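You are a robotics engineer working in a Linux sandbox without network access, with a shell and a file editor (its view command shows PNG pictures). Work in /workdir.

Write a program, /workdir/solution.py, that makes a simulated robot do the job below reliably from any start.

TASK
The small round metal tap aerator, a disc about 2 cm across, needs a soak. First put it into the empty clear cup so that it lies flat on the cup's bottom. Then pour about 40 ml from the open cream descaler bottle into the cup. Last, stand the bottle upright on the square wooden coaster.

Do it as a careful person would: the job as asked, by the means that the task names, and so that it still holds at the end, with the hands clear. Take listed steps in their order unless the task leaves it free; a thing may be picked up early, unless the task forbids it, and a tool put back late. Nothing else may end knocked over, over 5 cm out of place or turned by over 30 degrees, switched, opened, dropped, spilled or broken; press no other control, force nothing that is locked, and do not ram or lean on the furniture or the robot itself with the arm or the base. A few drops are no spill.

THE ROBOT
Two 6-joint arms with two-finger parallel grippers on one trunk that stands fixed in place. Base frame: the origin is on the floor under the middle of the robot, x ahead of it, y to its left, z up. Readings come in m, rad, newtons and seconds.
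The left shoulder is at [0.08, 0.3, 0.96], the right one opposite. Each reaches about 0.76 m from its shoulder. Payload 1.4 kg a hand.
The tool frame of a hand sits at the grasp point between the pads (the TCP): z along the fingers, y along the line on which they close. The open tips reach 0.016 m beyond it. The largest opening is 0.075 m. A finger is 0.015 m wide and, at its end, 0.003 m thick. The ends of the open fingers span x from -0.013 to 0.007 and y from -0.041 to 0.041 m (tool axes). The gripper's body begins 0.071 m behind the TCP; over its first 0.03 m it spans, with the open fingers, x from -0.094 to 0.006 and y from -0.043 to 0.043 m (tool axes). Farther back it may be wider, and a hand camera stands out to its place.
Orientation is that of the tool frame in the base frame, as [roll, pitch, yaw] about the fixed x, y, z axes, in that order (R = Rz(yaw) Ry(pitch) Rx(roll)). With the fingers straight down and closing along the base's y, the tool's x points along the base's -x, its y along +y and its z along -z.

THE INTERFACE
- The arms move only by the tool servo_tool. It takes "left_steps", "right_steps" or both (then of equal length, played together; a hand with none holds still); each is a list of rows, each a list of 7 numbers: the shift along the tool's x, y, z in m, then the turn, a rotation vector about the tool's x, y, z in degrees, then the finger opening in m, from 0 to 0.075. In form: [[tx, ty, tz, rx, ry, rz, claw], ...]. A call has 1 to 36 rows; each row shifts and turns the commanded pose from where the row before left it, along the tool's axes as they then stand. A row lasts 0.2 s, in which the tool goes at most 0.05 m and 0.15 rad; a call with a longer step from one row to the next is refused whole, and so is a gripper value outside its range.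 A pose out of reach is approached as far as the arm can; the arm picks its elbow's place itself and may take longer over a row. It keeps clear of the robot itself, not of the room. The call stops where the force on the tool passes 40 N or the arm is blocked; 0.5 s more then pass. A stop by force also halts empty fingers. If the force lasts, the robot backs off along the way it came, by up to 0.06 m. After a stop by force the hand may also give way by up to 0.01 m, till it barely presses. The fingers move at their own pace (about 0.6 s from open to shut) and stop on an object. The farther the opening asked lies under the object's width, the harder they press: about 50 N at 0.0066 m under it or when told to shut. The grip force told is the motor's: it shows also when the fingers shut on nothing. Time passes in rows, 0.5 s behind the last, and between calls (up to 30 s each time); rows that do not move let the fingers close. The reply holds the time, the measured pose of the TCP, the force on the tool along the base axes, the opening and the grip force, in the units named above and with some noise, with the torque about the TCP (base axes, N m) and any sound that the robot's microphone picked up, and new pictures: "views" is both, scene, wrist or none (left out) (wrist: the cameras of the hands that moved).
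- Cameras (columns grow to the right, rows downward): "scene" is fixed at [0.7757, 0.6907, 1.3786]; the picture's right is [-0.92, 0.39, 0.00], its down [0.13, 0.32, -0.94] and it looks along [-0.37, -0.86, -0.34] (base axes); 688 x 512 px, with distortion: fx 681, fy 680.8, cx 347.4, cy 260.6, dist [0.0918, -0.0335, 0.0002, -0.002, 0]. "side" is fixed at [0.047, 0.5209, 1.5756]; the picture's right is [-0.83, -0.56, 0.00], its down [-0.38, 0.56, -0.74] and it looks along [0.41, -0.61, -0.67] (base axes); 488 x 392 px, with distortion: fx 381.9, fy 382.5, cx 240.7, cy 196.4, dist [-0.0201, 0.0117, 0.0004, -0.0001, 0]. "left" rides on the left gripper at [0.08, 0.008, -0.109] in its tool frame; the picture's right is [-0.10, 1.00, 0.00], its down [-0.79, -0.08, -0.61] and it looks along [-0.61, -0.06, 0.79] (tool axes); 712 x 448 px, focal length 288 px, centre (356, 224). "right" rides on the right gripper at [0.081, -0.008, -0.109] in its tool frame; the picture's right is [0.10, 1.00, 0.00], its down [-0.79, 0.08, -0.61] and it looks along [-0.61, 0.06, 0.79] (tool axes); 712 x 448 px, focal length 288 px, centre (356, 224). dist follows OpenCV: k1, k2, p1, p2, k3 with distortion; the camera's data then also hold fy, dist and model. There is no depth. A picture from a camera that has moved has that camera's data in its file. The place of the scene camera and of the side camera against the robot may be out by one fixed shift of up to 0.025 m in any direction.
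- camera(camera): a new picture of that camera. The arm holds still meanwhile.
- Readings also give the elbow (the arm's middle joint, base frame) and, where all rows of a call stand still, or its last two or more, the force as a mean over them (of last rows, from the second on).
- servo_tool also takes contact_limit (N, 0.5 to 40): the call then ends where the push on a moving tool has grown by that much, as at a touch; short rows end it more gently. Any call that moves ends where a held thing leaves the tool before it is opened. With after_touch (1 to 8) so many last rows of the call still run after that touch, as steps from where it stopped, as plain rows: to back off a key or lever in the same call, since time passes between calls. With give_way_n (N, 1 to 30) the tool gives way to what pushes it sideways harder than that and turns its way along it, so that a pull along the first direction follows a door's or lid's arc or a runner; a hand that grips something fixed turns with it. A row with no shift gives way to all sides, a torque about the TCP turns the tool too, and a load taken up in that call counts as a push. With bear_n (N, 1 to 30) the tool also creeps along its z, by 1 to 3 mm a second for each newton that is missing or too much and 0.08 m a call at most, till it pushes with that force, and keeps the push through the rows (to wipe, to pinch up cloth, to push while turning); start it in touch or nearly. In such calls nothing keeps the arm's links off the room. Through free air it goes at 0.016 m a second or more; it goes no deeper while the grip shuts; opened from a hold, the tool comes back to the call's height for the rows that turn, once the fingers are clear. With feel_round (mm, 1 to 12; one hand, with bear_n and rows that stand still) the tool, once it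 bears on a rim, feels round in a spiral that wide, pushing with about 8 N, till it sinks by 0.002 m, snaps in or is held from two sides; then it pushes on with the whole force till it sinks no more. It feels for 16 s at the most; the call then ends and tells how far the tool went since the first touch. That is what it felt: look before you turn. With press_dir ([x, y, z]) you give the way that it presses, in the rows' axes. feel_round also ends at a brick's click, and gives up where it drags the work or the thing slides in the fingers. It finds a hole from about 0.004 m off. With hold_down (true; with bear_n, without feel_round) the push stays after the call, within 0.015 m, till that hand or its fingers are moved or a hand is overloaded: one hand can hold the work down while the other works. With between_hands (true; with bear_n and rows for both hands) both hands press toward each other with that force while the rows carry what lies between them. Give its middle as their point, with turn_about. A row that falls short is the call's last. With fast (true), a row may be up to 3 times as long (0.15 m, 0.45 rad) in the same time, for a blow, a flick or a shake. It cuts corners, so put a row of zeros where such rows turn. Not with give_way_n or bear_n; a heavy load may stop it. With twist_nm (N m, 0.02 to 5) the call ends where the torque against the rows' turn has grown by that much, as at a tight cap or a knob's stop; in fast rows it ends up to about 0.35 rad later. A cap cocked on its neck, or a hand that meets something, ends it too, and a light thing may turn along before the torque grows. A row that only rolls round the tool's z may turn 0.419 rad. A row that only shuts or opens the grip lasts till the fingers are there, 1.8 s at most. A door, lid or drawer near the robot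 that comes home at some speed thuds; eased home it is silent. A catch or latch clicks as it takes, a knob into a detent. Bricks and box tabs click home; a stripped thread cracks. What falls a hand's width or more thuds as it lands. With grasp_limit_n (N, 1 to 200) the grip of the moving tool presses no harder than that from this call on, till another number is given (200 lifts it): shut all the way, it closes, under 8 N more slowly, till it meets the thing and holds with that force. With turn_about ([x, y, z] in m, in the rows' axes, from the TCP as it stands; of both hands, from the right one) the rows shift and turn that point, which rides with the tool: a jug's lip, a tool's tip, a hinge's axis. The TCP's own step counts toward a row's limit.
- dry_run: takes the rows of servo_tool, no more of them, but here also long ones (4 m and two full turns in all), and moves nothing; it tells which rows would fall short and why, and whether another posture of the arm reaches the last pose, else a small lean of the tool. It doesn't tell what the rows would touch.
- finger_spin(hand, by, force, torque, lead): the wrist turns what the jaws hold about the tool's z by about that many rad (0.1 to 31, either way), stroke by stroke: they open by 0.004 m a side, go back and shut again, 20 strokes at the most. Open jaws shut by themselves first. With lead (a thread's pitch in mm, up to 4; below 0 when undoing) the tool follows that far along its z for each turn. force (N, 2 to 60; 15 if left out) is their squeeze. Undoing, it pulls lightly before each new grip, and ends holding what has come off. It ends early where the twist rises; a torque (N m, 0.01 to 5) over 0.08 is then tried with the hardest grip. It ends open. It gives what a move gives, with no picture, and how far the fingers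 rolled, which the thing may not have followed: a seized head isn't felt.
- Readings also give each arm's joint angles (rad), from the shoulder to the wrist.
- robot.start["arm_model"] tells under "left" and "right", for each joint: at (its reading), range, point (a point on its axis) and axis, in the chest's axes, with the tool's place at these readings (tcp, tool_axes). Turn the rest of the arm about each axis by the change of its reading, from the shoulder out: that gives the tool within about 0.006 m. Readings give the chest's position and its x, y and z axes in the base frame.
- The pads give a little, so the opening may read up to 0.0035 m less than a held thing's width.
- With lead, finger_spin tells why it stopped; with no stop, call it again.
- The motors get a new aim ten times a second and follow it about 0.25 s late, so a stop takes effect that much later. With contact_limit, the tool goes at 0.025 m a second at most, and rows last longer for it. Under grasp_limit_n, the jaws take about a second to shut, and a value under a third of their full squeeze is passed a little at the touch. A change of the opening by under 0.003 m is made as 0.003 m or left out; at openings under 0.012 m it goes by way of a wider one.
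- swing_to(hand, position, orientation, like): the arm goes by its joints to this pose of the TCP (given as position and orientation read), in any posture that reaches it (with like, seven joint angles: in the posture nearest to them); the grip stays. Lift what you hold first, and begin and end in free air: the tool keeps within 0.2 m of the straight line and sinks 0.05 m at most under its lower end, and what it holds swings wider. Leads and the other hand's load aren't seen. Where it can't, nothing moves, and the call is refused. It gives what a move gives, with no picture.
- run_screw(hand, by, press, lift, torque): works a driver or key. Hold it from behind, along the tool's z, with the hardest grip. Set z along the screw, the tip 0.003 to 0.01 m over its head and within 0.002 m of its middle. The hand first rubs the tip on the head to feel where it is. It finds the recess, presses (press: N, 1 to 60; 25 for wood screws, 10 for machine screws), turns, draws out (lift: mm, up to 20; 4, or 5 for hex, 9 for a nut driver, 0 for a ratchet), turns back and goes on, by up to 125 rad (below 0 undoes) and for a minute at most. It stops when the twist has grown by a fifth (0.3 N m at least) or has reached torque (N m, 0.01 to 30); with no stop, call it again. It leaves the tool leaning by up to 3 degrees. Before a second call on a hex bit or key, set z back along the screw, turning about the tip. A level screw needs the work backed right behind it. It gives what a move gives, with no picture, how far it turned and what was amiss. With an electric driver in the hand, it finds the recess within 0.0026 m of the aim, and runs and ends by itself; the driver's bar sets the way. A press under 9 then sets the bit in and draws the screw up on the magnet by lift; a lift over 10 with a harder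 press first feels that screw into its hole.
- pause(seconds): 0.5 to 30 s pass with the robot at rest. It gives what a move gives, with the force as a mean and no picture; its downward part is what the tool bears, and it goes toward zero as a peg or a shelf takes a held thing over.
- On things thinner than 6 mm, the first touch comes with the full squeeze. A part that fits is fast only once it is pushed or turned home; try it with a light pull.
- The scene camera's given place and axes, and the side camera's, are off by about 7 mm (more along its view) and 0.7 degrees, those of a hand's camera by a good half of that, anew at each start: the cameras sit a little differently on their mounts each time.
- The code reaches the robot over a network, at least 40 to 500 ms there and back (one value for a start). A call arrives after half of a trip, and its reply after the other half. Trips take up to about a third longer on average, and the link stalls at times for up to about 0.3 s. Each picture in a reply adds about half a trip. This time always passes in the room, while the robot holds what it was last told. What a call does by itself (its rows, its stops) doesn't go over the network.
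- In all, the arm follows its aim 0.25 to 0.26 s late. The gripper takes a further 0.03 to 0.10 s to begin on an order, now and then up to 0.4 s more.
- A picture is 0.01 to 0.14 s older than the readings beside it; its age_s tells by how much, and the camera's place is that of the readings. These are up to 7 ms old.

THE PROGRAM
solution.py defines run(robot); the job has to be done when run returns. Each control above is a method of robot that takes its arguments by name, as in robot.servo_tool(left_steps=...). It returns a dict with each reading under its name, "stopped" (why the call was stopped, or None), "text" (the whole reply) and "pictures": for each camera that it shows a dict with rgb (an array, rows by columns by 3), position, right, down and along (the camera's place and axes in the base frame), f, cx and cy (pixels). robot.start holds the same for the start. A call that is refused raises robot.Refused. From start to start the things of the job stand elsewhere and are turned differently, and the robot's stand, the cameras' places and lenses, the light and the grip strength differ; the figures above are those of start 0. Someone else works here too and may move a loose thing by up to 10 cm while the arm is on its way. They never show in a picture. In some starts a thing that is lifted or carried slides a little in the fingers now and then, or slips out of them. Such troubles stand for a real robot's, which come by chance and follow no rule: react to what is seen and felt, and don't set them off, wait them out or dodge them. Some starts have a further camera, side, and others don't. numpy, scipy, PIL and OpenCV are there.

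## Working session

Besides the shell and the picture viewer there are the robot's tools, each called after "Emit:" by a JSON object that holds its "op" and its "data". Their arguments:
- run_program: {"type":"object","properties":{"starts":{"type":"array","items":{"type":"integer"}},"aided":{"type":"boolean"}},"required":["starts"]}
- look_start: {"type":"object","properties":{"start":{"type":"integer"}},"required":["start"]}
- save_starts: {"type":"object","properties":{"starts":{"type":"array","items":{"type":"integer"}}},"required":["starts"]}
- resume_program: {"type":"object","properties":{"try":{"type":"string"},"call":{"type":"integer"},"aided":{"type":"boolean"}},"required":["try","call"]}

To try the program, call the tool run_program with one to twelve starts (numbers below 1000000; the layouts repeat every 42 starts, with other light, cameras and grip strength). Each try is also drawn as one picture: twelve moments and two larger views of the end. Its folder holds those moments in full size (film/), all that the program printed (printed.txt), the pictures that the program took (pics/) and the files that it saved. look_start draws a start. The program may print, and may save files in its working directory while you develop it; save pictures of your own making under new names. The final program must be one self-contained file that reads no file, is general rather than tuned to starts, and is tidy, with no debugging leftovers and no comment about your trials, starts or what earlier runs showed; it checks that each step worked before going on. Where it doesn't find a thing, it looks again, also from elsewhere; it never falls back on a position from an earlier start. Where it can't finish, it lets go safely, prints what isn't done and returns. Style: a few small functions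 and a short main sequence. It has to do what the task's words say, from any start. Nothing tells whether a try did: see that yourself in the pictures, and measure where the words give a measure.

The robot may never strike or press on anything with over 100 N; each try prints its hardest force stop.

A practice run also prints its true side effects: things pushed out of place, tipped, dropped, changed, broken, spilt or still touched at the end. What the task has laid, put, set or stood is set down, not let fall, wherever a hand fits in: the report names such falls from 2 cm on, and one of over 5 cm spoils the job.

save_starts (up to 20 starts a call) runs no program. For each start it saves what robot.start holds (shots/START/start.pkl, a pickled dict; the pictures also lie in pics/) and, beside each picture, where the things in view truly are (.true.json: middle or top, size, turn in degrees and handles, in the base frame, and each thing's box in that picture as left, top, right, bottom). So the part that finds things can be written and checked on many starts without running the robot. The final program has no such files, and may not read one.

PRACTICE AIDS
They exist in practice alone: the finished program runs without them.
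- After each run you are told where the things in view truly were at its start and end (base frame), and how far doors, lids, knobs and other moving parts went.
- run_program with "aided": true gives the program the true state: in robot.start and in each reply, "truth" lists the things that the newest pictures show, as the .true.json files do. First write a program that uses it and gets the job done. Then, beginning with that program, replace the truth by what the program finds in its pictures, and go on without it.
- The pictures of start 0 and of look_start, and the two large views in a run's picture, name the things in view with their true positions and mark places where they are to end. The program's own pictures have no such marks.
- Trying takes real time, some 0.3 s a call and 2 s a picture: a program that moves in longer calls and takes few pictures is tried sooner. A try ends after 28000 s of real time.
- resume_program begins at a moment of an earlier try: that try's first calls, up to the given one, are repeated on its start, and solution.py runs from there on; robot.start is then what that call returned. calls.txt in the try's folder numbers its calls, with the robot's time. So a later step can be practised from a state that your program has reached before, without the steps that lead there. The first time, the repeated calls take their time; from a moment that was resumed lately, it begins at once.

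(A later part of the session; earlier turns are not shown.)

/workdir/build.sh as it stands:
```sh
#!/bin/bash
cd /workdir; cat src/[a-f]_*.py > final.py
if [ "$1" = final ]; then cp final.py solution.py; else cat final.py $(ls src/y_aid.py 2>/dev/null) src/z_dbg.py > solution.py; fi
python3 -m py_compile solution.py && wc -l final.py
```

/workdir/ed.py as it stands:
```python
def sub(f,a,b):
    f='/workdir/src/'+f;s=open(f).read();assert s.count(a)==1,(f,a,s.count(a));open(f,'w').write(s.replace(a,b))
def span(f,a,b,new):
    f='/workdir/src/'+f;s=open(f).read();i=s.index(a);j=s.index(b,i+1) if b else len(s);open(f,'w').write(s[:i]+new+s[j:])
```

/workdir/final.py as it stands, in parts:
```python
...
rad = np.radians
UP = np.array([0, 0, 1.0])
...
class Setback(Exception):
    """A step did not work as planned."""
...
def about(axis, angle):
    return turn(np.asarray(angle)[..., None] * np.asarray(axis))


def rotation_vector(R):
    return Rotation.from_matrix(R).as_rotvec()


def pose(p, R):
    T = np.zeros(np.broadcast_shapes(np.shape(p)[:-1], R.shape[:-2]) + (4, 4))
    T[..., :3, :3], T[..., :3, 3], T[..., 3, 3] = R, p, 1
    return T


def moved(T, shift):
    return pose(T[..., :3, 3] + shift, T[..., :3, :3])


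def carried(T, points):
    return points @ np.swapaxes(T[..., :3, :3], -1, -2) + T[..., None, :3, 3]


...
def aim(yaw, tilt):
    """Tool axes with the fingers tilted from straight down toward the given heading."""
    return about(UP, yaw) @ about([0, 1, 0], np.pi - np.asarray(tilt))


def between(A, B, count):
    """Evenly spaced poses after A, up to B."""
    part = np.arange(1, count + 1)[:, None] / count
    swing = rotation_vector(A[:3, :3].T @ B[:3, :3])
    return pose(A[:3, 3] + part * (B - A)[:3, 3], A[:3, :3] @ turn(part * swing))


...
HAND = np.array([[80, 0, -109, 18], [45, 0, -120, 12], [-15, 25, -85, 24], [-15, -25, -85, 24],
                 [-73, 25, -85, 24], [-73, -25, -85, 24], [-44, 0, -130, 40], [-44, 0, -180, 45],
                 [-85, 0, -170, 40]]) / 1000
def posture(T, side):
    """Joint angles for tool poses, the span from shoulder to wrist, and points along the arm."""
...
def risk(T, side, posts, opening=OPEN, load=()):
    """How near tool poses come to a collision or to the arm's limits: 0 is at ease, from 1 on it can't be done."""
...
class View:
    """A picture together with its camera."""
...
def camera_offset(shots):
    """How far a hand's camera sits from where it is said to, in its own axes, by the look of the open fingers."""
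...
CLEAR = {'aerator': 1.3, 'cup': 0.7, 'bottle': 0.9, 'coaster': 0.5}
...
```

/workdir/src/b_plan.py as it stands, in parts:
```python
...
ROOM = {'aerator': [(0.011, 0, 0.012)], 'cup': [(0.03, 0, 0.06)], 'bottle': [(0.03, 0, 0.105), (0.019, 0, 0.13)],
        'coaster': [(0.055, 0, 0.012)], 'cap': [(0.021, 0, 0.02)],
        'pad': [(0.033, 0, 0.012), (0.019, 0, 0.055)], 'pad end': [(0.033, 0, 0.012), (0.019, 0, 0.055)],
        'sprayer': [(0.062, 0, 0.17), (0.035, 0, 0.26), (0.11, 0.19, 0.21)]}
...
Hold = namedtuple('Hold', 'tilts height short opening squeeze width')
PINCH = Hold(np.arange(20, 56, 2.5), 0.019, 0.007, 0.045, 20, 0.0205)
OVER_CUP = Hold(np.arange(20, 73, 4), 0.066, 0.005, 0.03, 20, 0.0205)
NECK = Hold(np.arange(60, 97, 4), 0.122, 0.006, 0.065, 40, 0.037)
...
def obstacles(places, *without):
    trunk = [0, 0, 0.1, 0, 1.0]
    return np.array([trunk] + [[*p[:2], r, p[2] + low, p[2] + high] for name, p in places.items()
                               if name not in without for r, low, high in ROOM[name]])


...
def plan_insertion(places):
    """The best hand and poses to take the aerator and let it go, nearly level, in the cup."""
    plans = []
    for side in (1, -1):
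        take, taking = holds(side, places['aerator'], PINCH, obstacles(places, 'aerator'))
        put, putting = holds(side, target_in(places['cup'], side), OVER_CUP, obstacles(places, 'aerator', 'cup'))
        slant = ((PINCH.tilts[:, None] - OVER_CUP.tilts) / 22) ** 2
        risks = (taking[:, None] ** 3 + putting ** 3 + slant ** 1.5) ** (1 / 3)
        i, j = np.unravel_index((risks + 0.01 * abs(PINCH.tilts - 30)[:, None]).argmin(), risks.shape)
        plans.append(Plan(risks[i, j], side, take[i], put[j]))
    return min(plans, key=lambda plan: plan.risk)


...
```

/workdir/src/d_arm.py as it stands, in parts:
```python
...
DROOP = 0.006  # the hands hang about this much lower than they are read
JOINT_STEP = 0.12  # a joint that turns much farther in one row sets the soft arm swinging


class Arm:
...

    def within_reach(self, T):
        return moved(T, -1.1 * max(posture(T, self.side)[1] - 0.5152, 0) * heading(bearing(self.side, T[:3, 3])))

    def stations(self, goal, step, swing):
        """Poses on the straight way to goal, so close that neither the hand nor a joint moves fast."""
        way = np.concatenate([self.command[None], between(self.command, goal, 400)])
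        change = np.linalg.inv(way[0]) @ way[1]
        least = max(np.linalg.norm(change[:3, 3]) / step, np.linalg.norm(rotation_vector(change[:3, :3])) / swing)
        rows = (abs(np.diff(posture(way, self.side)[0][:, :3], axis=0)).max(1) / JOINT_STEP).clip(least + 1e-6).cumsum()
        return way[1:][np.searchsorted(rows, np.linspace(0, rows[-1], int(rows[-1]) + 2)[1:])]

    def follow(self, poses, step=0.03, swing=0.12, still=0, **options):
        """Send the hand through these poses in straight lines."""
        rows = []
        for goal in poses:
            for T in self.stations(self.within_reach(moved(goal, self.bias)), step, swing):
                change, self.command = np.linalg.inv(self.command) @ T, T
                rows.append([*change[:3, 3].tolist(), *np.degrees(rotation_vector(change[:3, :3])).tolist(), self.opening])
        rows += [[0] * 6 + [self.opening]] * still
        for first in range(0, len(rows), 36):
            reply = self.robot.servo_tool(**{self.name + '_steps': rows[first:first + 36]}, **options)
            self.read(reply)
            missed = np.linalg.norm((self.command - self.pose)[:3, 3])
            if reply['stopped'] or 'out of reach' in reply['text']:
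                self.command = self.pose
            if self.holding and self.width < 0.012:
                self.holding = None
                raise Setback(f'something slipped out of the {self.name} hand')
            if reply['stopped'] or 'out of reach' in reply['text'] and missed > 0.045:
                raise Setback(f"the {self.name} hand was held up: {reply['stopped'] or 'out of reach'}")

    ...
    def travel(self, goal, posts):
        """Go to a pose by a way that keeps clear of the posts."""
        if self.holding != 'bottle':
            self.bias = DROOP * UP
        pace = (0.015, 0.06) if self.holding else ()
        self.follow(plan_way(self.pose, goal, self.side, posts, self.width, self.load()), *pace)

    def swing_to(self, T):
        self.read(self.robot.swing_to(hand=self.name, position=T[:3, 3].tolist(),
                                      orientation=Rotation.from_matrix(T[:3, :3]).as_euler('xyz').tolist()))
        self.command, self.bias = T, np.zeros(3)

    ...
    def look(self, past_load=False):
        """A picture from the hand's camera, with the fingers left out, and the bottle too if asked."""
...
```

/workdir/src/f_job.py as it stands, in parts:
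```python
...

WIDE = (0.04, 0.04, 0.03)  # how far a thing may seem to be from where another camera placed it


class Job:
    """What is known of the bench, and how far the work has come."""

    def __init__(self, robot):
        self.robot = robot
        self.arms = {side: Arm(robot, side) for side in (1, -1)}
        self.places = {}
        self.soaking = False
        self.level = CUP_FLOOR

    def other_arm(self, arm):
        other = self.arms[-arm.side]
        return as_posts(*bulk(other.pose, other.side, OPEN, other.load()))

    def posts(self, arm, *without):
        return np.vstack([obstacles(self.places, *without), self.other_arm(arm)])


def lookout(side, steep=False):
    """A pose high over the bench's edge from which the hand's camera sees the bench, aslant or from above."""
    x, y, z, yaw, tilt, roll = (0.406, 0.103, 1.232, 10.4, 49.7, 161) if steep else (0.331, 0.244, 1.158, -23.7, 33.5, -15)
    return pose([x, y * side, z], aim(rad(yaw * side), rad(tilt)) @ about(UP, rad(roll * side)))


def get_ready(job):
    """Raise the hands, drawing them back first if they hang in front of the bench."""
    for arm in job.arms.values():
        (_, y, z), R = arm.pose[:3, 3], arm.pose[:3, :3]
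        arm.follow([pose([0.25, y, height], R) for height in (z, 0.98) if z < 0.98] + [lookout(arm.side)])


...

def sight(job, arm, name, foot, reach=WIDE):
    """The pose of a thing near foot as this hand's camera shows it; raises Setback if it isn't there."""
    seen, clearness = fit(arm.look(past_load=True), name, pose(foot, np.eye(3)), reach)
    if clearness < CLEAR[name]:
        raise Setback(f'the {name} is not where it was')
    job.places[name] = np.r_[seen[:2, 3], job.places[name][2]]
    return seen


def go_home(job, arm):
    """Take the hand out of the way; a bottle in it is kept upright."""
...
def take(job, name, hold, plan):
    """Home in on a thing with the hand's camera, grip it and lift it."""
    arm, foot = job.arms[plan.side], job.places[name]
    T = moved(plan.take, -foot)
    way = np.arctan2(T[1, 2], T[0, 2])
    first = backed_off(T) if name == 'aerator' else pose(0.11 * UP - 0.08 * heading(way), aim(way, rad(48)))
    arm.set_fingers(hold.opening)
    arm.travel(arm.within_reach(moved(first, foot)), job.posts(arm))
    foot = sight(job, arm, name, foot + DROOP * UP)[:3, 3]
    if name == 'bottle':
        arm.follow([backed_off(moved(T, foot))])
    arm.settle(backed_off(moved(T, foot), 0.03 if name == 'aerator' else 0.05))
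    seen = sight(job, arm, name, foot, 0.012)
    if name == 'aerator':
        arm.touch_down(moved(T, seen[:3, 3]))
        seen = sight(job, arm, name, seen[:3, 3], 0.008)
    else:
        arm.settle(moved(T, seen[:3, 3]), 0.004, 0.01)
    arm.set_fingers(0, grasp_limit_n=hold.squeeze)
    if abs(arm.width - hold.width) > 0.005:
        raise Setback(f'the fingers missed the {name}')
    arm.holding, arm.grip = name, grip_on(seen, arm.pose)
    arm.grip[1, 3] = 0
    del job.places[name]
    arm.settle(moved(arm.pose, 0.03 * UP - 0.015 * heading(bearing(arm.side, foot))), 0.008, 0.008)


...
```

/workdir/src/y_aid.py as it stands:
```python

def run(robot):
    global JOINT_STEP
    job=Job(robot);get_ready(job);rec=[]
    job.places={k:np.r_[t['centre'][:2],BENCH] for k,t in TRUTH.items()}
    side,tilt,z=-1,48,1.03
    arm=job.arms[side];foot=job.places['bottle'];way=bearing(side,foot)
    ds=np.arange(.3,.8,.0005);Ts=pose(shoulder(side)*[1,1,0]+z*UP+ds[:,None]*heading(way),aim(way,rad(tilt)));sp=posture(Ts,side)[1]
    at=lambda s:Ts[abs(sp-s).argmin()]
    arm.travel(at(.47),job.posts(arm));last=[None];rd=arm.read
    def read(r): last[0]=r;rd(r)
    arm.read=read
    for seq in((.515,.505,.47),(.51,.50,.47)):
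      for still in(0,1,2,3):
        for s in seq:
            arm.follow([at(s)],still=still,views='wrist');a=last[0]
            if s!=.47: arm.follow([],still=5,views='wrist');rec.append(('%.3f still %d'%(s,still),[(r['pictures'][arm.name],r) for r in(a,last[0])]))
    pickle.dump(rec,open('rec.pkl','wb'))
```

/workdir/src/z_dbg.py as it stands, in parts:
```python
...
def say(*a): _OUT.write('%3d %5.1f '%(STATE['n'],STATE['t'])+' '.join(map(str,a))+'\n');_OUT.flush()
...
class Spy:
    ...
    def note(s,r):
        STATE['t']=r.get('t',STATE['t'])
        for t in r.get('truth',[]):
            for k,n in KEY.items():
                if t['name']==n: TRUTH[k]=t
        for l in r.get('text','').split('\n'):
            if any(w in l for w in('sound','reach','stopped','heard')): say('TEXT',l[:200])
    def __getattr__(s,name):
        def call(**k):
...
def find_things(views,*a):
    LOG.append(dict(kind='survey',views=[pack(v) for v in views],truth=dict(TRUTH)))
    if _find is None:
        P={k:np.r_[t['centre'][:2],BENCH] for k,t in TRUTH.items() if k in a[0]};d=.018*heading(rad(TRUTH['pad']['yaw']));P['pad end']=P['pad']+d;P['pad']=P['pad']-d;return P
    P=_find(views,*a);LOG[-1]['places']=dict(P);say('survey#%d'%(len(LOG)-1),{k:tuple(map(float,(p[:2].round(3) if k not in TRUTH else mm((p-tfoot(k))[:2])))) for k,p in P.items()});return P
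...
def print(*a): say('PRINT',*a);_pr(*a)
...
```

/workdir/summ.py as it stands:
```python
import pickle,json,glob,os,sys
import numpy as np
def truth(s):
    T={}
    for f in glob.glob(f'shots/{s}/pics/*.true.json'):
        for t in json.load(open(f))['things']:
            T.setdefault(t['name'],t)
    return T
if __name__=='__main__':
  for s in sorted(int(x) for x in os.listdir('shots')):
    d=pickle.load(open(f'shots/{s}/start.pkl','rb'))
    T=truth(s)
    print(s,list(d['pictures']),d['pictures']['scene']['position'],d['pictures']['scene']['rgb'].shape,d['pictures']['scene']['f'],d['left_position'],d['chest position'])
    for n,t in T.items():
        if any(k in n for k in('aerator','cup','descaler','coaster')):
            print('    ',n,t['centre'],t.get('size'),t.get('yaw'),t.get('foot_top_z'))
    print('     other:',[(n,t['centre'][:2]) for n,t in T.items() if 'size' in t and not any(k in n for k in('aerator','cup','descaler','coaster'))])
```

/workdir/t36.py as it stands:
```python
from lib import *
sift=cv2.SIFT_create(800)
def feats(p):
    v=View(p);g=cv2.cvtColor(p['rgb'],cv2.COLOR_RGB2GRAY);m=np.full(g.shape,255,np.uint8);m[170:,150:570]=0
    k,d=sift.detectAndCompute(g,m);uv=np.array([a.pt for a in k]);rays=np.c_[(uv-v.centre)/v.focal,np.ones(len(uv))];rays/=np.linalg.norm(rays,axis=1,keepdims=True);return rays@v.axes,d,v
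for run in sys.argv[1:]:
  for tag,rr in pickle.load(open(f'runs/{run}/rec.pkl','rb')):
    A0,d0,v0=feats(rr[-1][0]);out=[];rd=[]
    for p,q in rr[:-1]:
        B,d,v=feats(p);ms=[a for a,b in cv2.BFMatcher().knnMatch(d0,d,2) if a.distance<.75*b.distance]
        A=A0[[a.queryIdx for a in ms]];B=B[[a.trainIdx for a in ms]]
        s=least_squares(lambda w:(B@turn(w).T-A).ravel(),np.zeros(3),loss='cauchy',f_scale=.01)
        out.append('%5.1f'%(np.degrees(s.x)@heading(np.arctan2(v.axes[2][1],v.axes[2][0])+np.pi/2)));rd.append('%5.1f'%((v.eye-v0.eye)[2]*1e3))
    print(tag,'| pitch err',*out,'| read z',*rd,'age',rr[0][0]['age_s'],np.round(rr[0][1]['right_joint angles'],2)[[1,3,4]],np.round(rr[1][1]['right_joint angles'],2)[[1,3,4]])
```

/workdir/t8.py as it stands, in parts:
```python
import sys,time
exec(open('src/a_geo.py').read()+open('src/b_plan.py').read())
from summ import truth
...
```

```bash
cd /workdir && python3 t36.py 018_start4 | sort
```

```text
0.500 still 0 | pitch err   6.1 | read z   0.9 age 0.038 [0.79 0.69 0.82] [0.79 0.69 0.82]
0.500 still 1 | pitch err   4.7 | read z  -2.3 age 0.029 [0.79 0.7  0.82] [0.79 0.69 0.83]
0.500 still 2 | pitch err   1.5 | read z  -2.7 age 0.027 [0.81 0.7  0.83] [0.81 0.69 0.83]
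0.500 still 3 | pitch err   0.1 | read z  -0.3 age 0.025 [0.8  0.7  0.82] [0.8  0.7  0.82]
0.505 still 0 | pitch err   5.9 | read z  -4.6 age 0.042 [0.86 0.57 0.87] [0.84 0.58 0.87]
0.505 still 1 | pitch err   4.5 | read z  -2.5 age 0.03 [0.85 0.6  0.87] [0.85 0.59 0.87]
0.505 still 2 | pitch err   2.2 | read z  -2.6 age 0.045 [0.86 0.6  0.87] [0.85 0.59 0.87]
0.505 still 3 | pitch err   1.8 | read z  -1.8 age 0.036 [0.83 0.61 0.86] [0.83 0.61 0.86]
0.510 still 0 | pitch err  -6.0 | read z   0.1 age 0.047 [0.94 0.4  0.97] [0.95 0.39 0.97]
0.510 still 1 | pitch err  -5.2 | read z   1.8 age 0.025 [0.94 0.39 0.98] [0.94 0.39 0.98]
0.510 still 2 | pitch err  -2.1 | read z   1.3 age 0.037 [0.92 0.41 0.96] [0.93 0.41 0.96]
0.510 still 3 | pitch err  -0.1 | read z   0.2 age 0.035 [0.92 0.43 0.96] [0.92 0.43 0.96]
0.515 still 0 | pitch err  -7.4 | read z  -5.1 age 0.038 [0.98 0.32 1.02] [0.99 0.3  1.01]
0.515 still 1 | pitch err  -7.4 | read z   1.6 age 0.04 [0.98 0.34 1.  ] [0.98 0.35 1.  ]
0.515 still 2 | pitch err  -5.1 | read z   1.5 age 0.031 [0.96 0.36 0.99] [0.96 0.36 0.99]
0.515 still 3 | pitch err  -3.7 | read z   2.0 age 0.022 [0.98 0.34 1.  ] [0.98 0.35 1.  ]
```

```bash
cd /workdir && rm src/y_aid.py && python3 - <<'E'
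from ed import *
sub('d_arm.py',"JOINT_STEP = 0.12  # a joint that turns much farther in one row sets the soft arm swinging\n","")
span('d_arm.py','    def stations(','        for first in range(0','''    def stations(self, goal, step, swing):
        """Poses on the straight way to goal, the closer together the straighter the elbow is."""
        way = between(self.command, goal, 400)
        change = np.linalg.inv(self.command) @ way[0]
        least = max(np.linalg.norm(change[:3, 3]) / step, np.linalg.norm(rotation_vector(change[:3, :3])) / swing)
        rows = (10 * abs(np.gradient(np.log(posture(way, self.side)[0][:, 2])))).clip(least + 1e-6).cumsum()
        return way[np.searchsorted(rows, np.linspace(0, rows[-1], int(rows[-1]) + 2)[1:])]

    def follow(self, poses, step=0.03, swing=0.12, still=0, **options):
        """Send the hand through these poses in straight lines; near full stretch it lags, and is given time."""
        rows = []
        for goal in poses:
            for T in self.stations(self.within_reach(moved(goal, self.bias)), step, swing):
                change, self.command = np.linalg.inv(self.command) @ T, T
                rows.append([*change[:3, 3].tolist(), *np.degrees(rotation_vector(change[:3, :3])).tolist(), self.opening])
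                still = max(still, 4 * int(posture(T, self.side)[1] > 0.485))
        rows += [[0] * 6 + [self.opening]] * still
''')
sub('d_arm.py','''    def within_reach(self, T):
        return moved(T, -1.1 * max(posture(T, self.side)[1] - 0.5152, 0)''','''    def within_reach(self, T, span=0.5152):
        return moved(T, -1.1 * max(posture(T, self.side)[1] - span, 0)''')
sub('b_plan.py',"OVER_CUP = Hold(np.arange(20, 73, 4)","OVER_CUP = Hold(np.arange(20, 73, 2.5)")
sub('b_plan.py','''        slant = ((PINCH.tilts[:, None] - OVER_CUP.tilts) / 22) ** 2
        risks = (taking[:, None] ** 3 + putting ** 3 + slant ** 1.5) ** (1 / 3)
''','''        slant = abs(OVER_CUP.tilts - PINCH.tilts[:, None] - 2.5)  # the hand sags a little more in the air
        risks = (taking[:, None] ** 3 + putting ** 3 + 0.3 * np.tanh(slant / 6) ** 2 + (slant / 25) ** 3) ** (1 / 3)
''')
span('f_job.py','def lookout(','def sight(','''def lookout(side, kind='aslant'):
    """A pose high over the bench's edge from which the hand's camera sees the bench."""
    x, y, z, yaw, tilt, roll = LOOKOUTS[kind]
    return pose([x, y * side, z], aim(rad(yaw * side), rad(tilt)) @ about(UP, rad(roll * side)))


def get_ready(job):
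    """Raise the hands that hang in front of the bench, drawing them back first."""
    for arm in job.arms.values():
        (_, y, z), R = arm.pose[:3, 3], arm.pose[:3, :3]
        if z < 0.98:
            arm.follow([pose([0.25, y, z], R), pose([0.25, y, 0.98], R), lookout(arm.side)])


def survey(job):
    """Place the things with the fixed cameras and the empty hands' ones, from more places while one is missing."""
    free, views = [arm for arm in job.arms.values() if not arm.holding], []
    for arm in free:
        shots = []
        for kind in ('steep', 'aslant'):
            arm.swing_to(lookout(arm.side, kind))
            shots.append((arm.look(), arm.pose))
        arm.camera_offset = arm.camera_offset + camera_offset(shots)[0]
        views += [view for view, _ in shots]
    views += [View(job.robot.camera(camera=name)['pictures'][name]) for name in ('scene', 'side')
              if name in job.robot.start['pictures']]
    sought = set(ROOM) - {arm.holding for arm in job.arms.values()} - {'pad end', 'aerator' * job.soaking}
    job.places = find_things(views, sorted(sought))
    for kind, arm in product(('near', 'far'), free):
        if sought & set(CLEAR) - set(job.places):
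            arm.travel(lookout(arm.side, kind), job.posts(arm))
            views.append(arm.look())
            go_home(job, arm)
            job.places = find_things(views, sorted(sought))
    for name in sought & set(CLEAR) - set(job.places):
        raise Setback(f'the {name} is not to be seen')


''')
sub('f_job.py',"from where another camera placed it\n","""from where another camera placed it
# Where the left hand looks from: x, y, z, and yaw, tilt and roll in degrees.
LOOKOUTS = {'aslant': (0.331, 0.244, 1.158, -23.7, 33.5, -15), 'steep': (0.406, 0.103, 1.232, 10.4, 49.7, 161),
            'near': (0.3, 0.2, 1.08, -5, 22, 0), 'far': (0.46, 0.14, 1.1, -20, 28, 0)}
""")
sub('f_job.py',"arm.travel(arm.within_reach(moved(first, foot)), job.posts(arm))","arm.travel(arm.within_reach(moved(first, foot), 0.495), job.posts(arm))")
sub('z_dbg.py',"                if t['name']==n: TRUTH[k]=t\n","""                if t['name']==n:
                    if k in TRUTH and 'JOB' in globals() and k not in [a.holding for a in JOB.arms.values()] and np.linalg.norm(np.subtract(t['centre'],TRUTH[k]['centre']))>.004: say('MOVED',k,TRUTH[k]['centre'],t['centre'],t.get('tilt'))
                    TRUTH[k]=t
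""")
E
python3 - <<'E'
from lib import *
exec(open('src/f_job.py').read().split('class Job')[0]);s=open('src/f_job.py').read();exec(s[s.index('def lookout'):s.index('def get_ready')])
for k in LOOKOUTS:
    T=lookout(1,k);j,sp,_=posture(T,1);print(k,j.round(2),round(sp,3),risk(T,1,obstacles({})).round(2),carried(T,HAND[:1,:3]))
E
cat t8.py
```

```text
aslant [-0.1  -0.11  1.23  1.46 -0.17  0.  ] 0.454 0.48 [[0.2086 0.2751 1.2062]]
steep [-0.88  0.2   0.96  1.46  0.73  1.95] 0.483 0.51 [[0.3677 0.1224 1.3602]]
near [-0.42 -0.15  1.56  1.37  0.12 -0.31] 0.408 0.0 [[0.1854 0.21   1.1511]]
far [-0.38  0.51  0.7   1.44  0.02 -0.03] 0.502 0.62 [[0.3455 0.1817 1.1587]]
import sys,time
exec(open('src/a_geo.py').read()+open('src/b_plan.py').read())
from summ import truth
KEY={'aerator':'tap aerator','cup':'dosing cup','bottle':'descaler bottle','coaster':'split wooden coaster','pad':'paint pad','sprayer':'pressure sprayer'}
def world(s):
    T=truth(s);W={k:np.r_[T[n]['centre'][:2],.9] for k,n in KEY.items() if n in T};W['cap']=W['pad']+[.27,-.24,0] if 'descaler cap' not in T else np.r_[T['descaler cap']['centre'][:2],.9];W['pad end']=W['pad']+[0,.018,0];W['pad']=W['pad']-[0,.018,0];return W
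def yt(T): return '%d/%d'%(np.degrees(np.arctan2(T[1,2],T[0,2])),np.degrees(np.arccos(-T[2,2])))
if __name__=='__main__':
  for s in (map(int,sys.argv[1:]) if sys.argv[1:] else range(32)):
    W=world(s);o='%2d'%s;t0=time.time()
    for stages in([plan_insertion,plan_pouring],[plan_pouring]):
        for k in range(3):
            p=stages[0](W)
            if p.risk<.8: break
            r=plan_relay(W,stages)
            if r is None: break
            o+=' [%.2f: %s by %d to %s %.2f]'%(p.risk,r[0],r[2].side,r[1][:2].round(2),r[2].risk);W[r[0]]=r[1]
        p=stages[0](W);o+=' %s %s %.2f %s %s'%(stages[0].__name__[5:8],'LR'[p.side<0],p.risk,yt(p.take),yt(p.put));W.pop('aerator',0)
    g=grip_on(pose(W.pop('bottle'),np.eye(3)),p.take);q,w=plan_watched_pour(W,p.side,g);o+=' pour %.2f %d %d'%(q.risk,np.degrees(q.yaw),np.degrees(q.swing))
    o+=' watch %.2f %s %.2f'%(w.risk,yt(w.put),np.linalg.norm((w.put@[.08,0,-.109,1])[:2]-W['cup'][:2]))
    o+=' coa %.2f'%holds(p.side,W['coaster']+.012*UP,BODY,obstacles(W,'bottle','coaster'))[1].min()
    c=plan_watch(W,p.side,'coaster',np.array([[0,0,0,0,0.]]),load_balls('bottle',g));o+=' look %.2f %s'%(c.risk,yt(c.put))
    print(o,'%.0fs'%(time.time()-t0),flush=True)
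```

```bash
cd /workdir && sed -i "s/'far': (0.46, 0.14, 1.1, -20, 28, 0)/'far': (0.44, 0.16, 1.1, -20, 30, 0)/" src/f_job.py && sed -i "s/o+=' pour %.2f %d %d'%(q.risk,np.degrees(q.yaw),np.degrees(q.swing))/o+=' pour %.2f %d %d span %.3f'%(q.risk,np.degrees(q.yaw),np.degrees(q.swing),posture(q.poses,p.side)[1].max())/" t8.py && (python3 t8.py $(seq 0 15) > /tmp/a.txt & python3 t8.py $(seq 16 31) > /tmp/b.txt; wait; cat /tmp/a.txt /tmp/b.txt | sed 's/ watch.*coa/ coa/; s/ look.*//'); ./build.sh
```

```text
 0 ins L 0.00 -41/45 -25/47 pou R 0.26 -16/66 -28/66 pour 0.28 31 70 span 0.469 coa 0.03
 1 ins R 0.33 7/47 17/50 pou R 0.30 18/70 -1/70 pour 0.16 70 70 span 0.358 coa 0.00
 2 ins R 0.88 53/25 31/27 pou R 0.25 -42/66 4/66 pour 0.08 46 -59 span 0.434 coa 0.00
 3 ins L 0.80 -33/35 -21/37 pou L 0.67 -8/74 -41/74 pour 0.00 -21 50 span 0.452 coa 0.00
 4 ins L 0.02 -1/42 -24/45 pou R 0.62 20/74 28/74 pour 0.01 30 -50 span 0.474 coa 0.00
 5 ins L 0.87 22/25 -25/27 pou R 0.42 -6/70 -10/70 pour 0.07 42 -59 span 0.463 coa 0.01
 6 ins R 0.62 16/50 23/52 pou R 0.60 -38/62 12/62 pour 0.14 23 70 span 0.472 coa 0.00
 7 ins L 0.00 -25/39 -38/42 pou R 0.49 -18/70 -15/70 pour 0.07 13 -50 span 0.419 coa 0.12
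 8 ins L 0.59 -10/50 -12/57 [0.97: bottle by -1 to [0.69 0.03] 0.00] pou L 0.27 -30/66 -32/66 pour 0.37 -27 -70 span 0.477 coa 0.00
 9 ins L 0.86 -20/50 -24/67 pou R 0.94 19/78 19/78 pour 0.76 39 70 span 0.498 coa 0.00
10 ins R 0.02 29/45 26/47 [0.91: bottle by 1 to [0.66 0.06] 0.00] pou R 0.37 23/70 13/70 pour 0.12 56 50 span 0.475 coa 0.00
11 ins L 0.02 5/29 -39/32 pou L 0.24 -49/66 -50/66 pour 0.16 -84 -70 span 0.358 coa 0.00
12 ins L 0.63 -44/52 -35/54 pou R 0.56 20/62 15/62 pour 0.19 67 59 span 0.398 coa 0.00
13 ins L 0.00 -38/42 -43/45 pou R 0.24 -6/66 13/66 pour 0.16 76 70 span 0.337 coa 0.00
14 ins L 0.66 -16/29 -21/32 pou L 0.26 -11/66 -40/66 pour 0.08 -36 59 span 0.455 coa 0.00
15 ins L 0.31 -23/50 -6/52 [1.11: bottle by -1 to [ 0.63 -0.06] 0.00] pou L 0.24 -32/66 -43/66 pour 0.24 -36 -70 span 0.450 coa 0.00
16 [1.25: aerator by 1 to [0.6  0.03] 0.86] ins L 0.81 10/50 -8/65 pou L 0.73 -36/78 -49/78 pour 0.23 -38 -70 span 0.478 coa 0.00
17 ins L 0.65 -1/50 -25/52 pou R 0.40 30/70 15/70 pour 0.15 67 70 span 0.423 coa 0.00
18 ins L 0.01 -20/40 -9/42 pou L 0.24 -28/66 -42/66 pour 0.18 -47 -59 span 0.436 coa 0.00
19 ins L 0.72 37/50 -9/59 pou L 0.72 -26/70 -40/70 pour 0.63 -16 -70 span 0.476 coa 0.38
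20 [1.31: bottle by 1 to [0.69 0.  ] 0.00] ins L 0.68 18/52 -12/54 pou L 0.38 -25/70 -35/70 pour 0.28 -49 -59 span 0.446 coa 0.00
21 [1.42: aerator by 1 to [0.6  0.03] 0.78] [1.28: bottle by -1 to [ 0.75 -0.15] 0.00] ins R 0.82 31/50 19/67 pou R 0.75 -2/74 -11/74 pour 0.65 27 70 span 0.498 coa 0.01
22 ins L 0.61 -24/35 -23/40 pou R 0.33 17/70 0/70 pour 0.14 49 70 span 0.458 coa 0.00
23 ins L 0.93 -39/35 -26/37 pou R 0.56 16/62 20/62 pour 0.07 31 -59 span 0.470 coa 0.00
24 [0.90: bottle by -1 to [ 0.69 -0.06] 0.10] ins L 0.90 -16/54 -28/57 pou R 0.27 -1/66 15/66 pour 0.07 35 -59 span 0.473 coa 0.00
25 ins L 0.61 10/50 -27/52 [3.00: bottle by -1 to [ 0.72 -0.15] 0.80] pou R 0.24 12/66 24/66 pour 0.19 61 59 span 0.459 coa 0.00
26 ins L 0.01 3/40 -30/42 pou R 0.45 21/70 25/70 pour 0.26 74 70 span 0.388 coa 0.00
27 ins L 0.25 -62/40 -19/42 pou L 0.24 -35/66 -44/66 pour 0.15 -57 -70 span 0.390 coa 0.00
28 ins L 0.50 13/50 -21/52 pou R 0.59 9/74 21/74 pour 0.40 39 70 span 0.489 coa 0.00
29 ins R 0.00 20/45 20/47 pou R 0.25 -39/66 -4/66 pour 0.12 50 59 span 0.449 coa 0.00
30 ins R 0.79 88/50 9/52 pou R 0.24 15/66 -13/66 pour 0.15 47 70 span 0.443 coa 0.00
31 ins L 0.64 -3/50 -22/54 [0.88: bottle by -1 to [ 0.66 -0.06] 0.00] pou L 0.45 -30/70 -41/70 pour 0.50 -44 -70 span 0.463 coa 0.00
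1028 final.py
```

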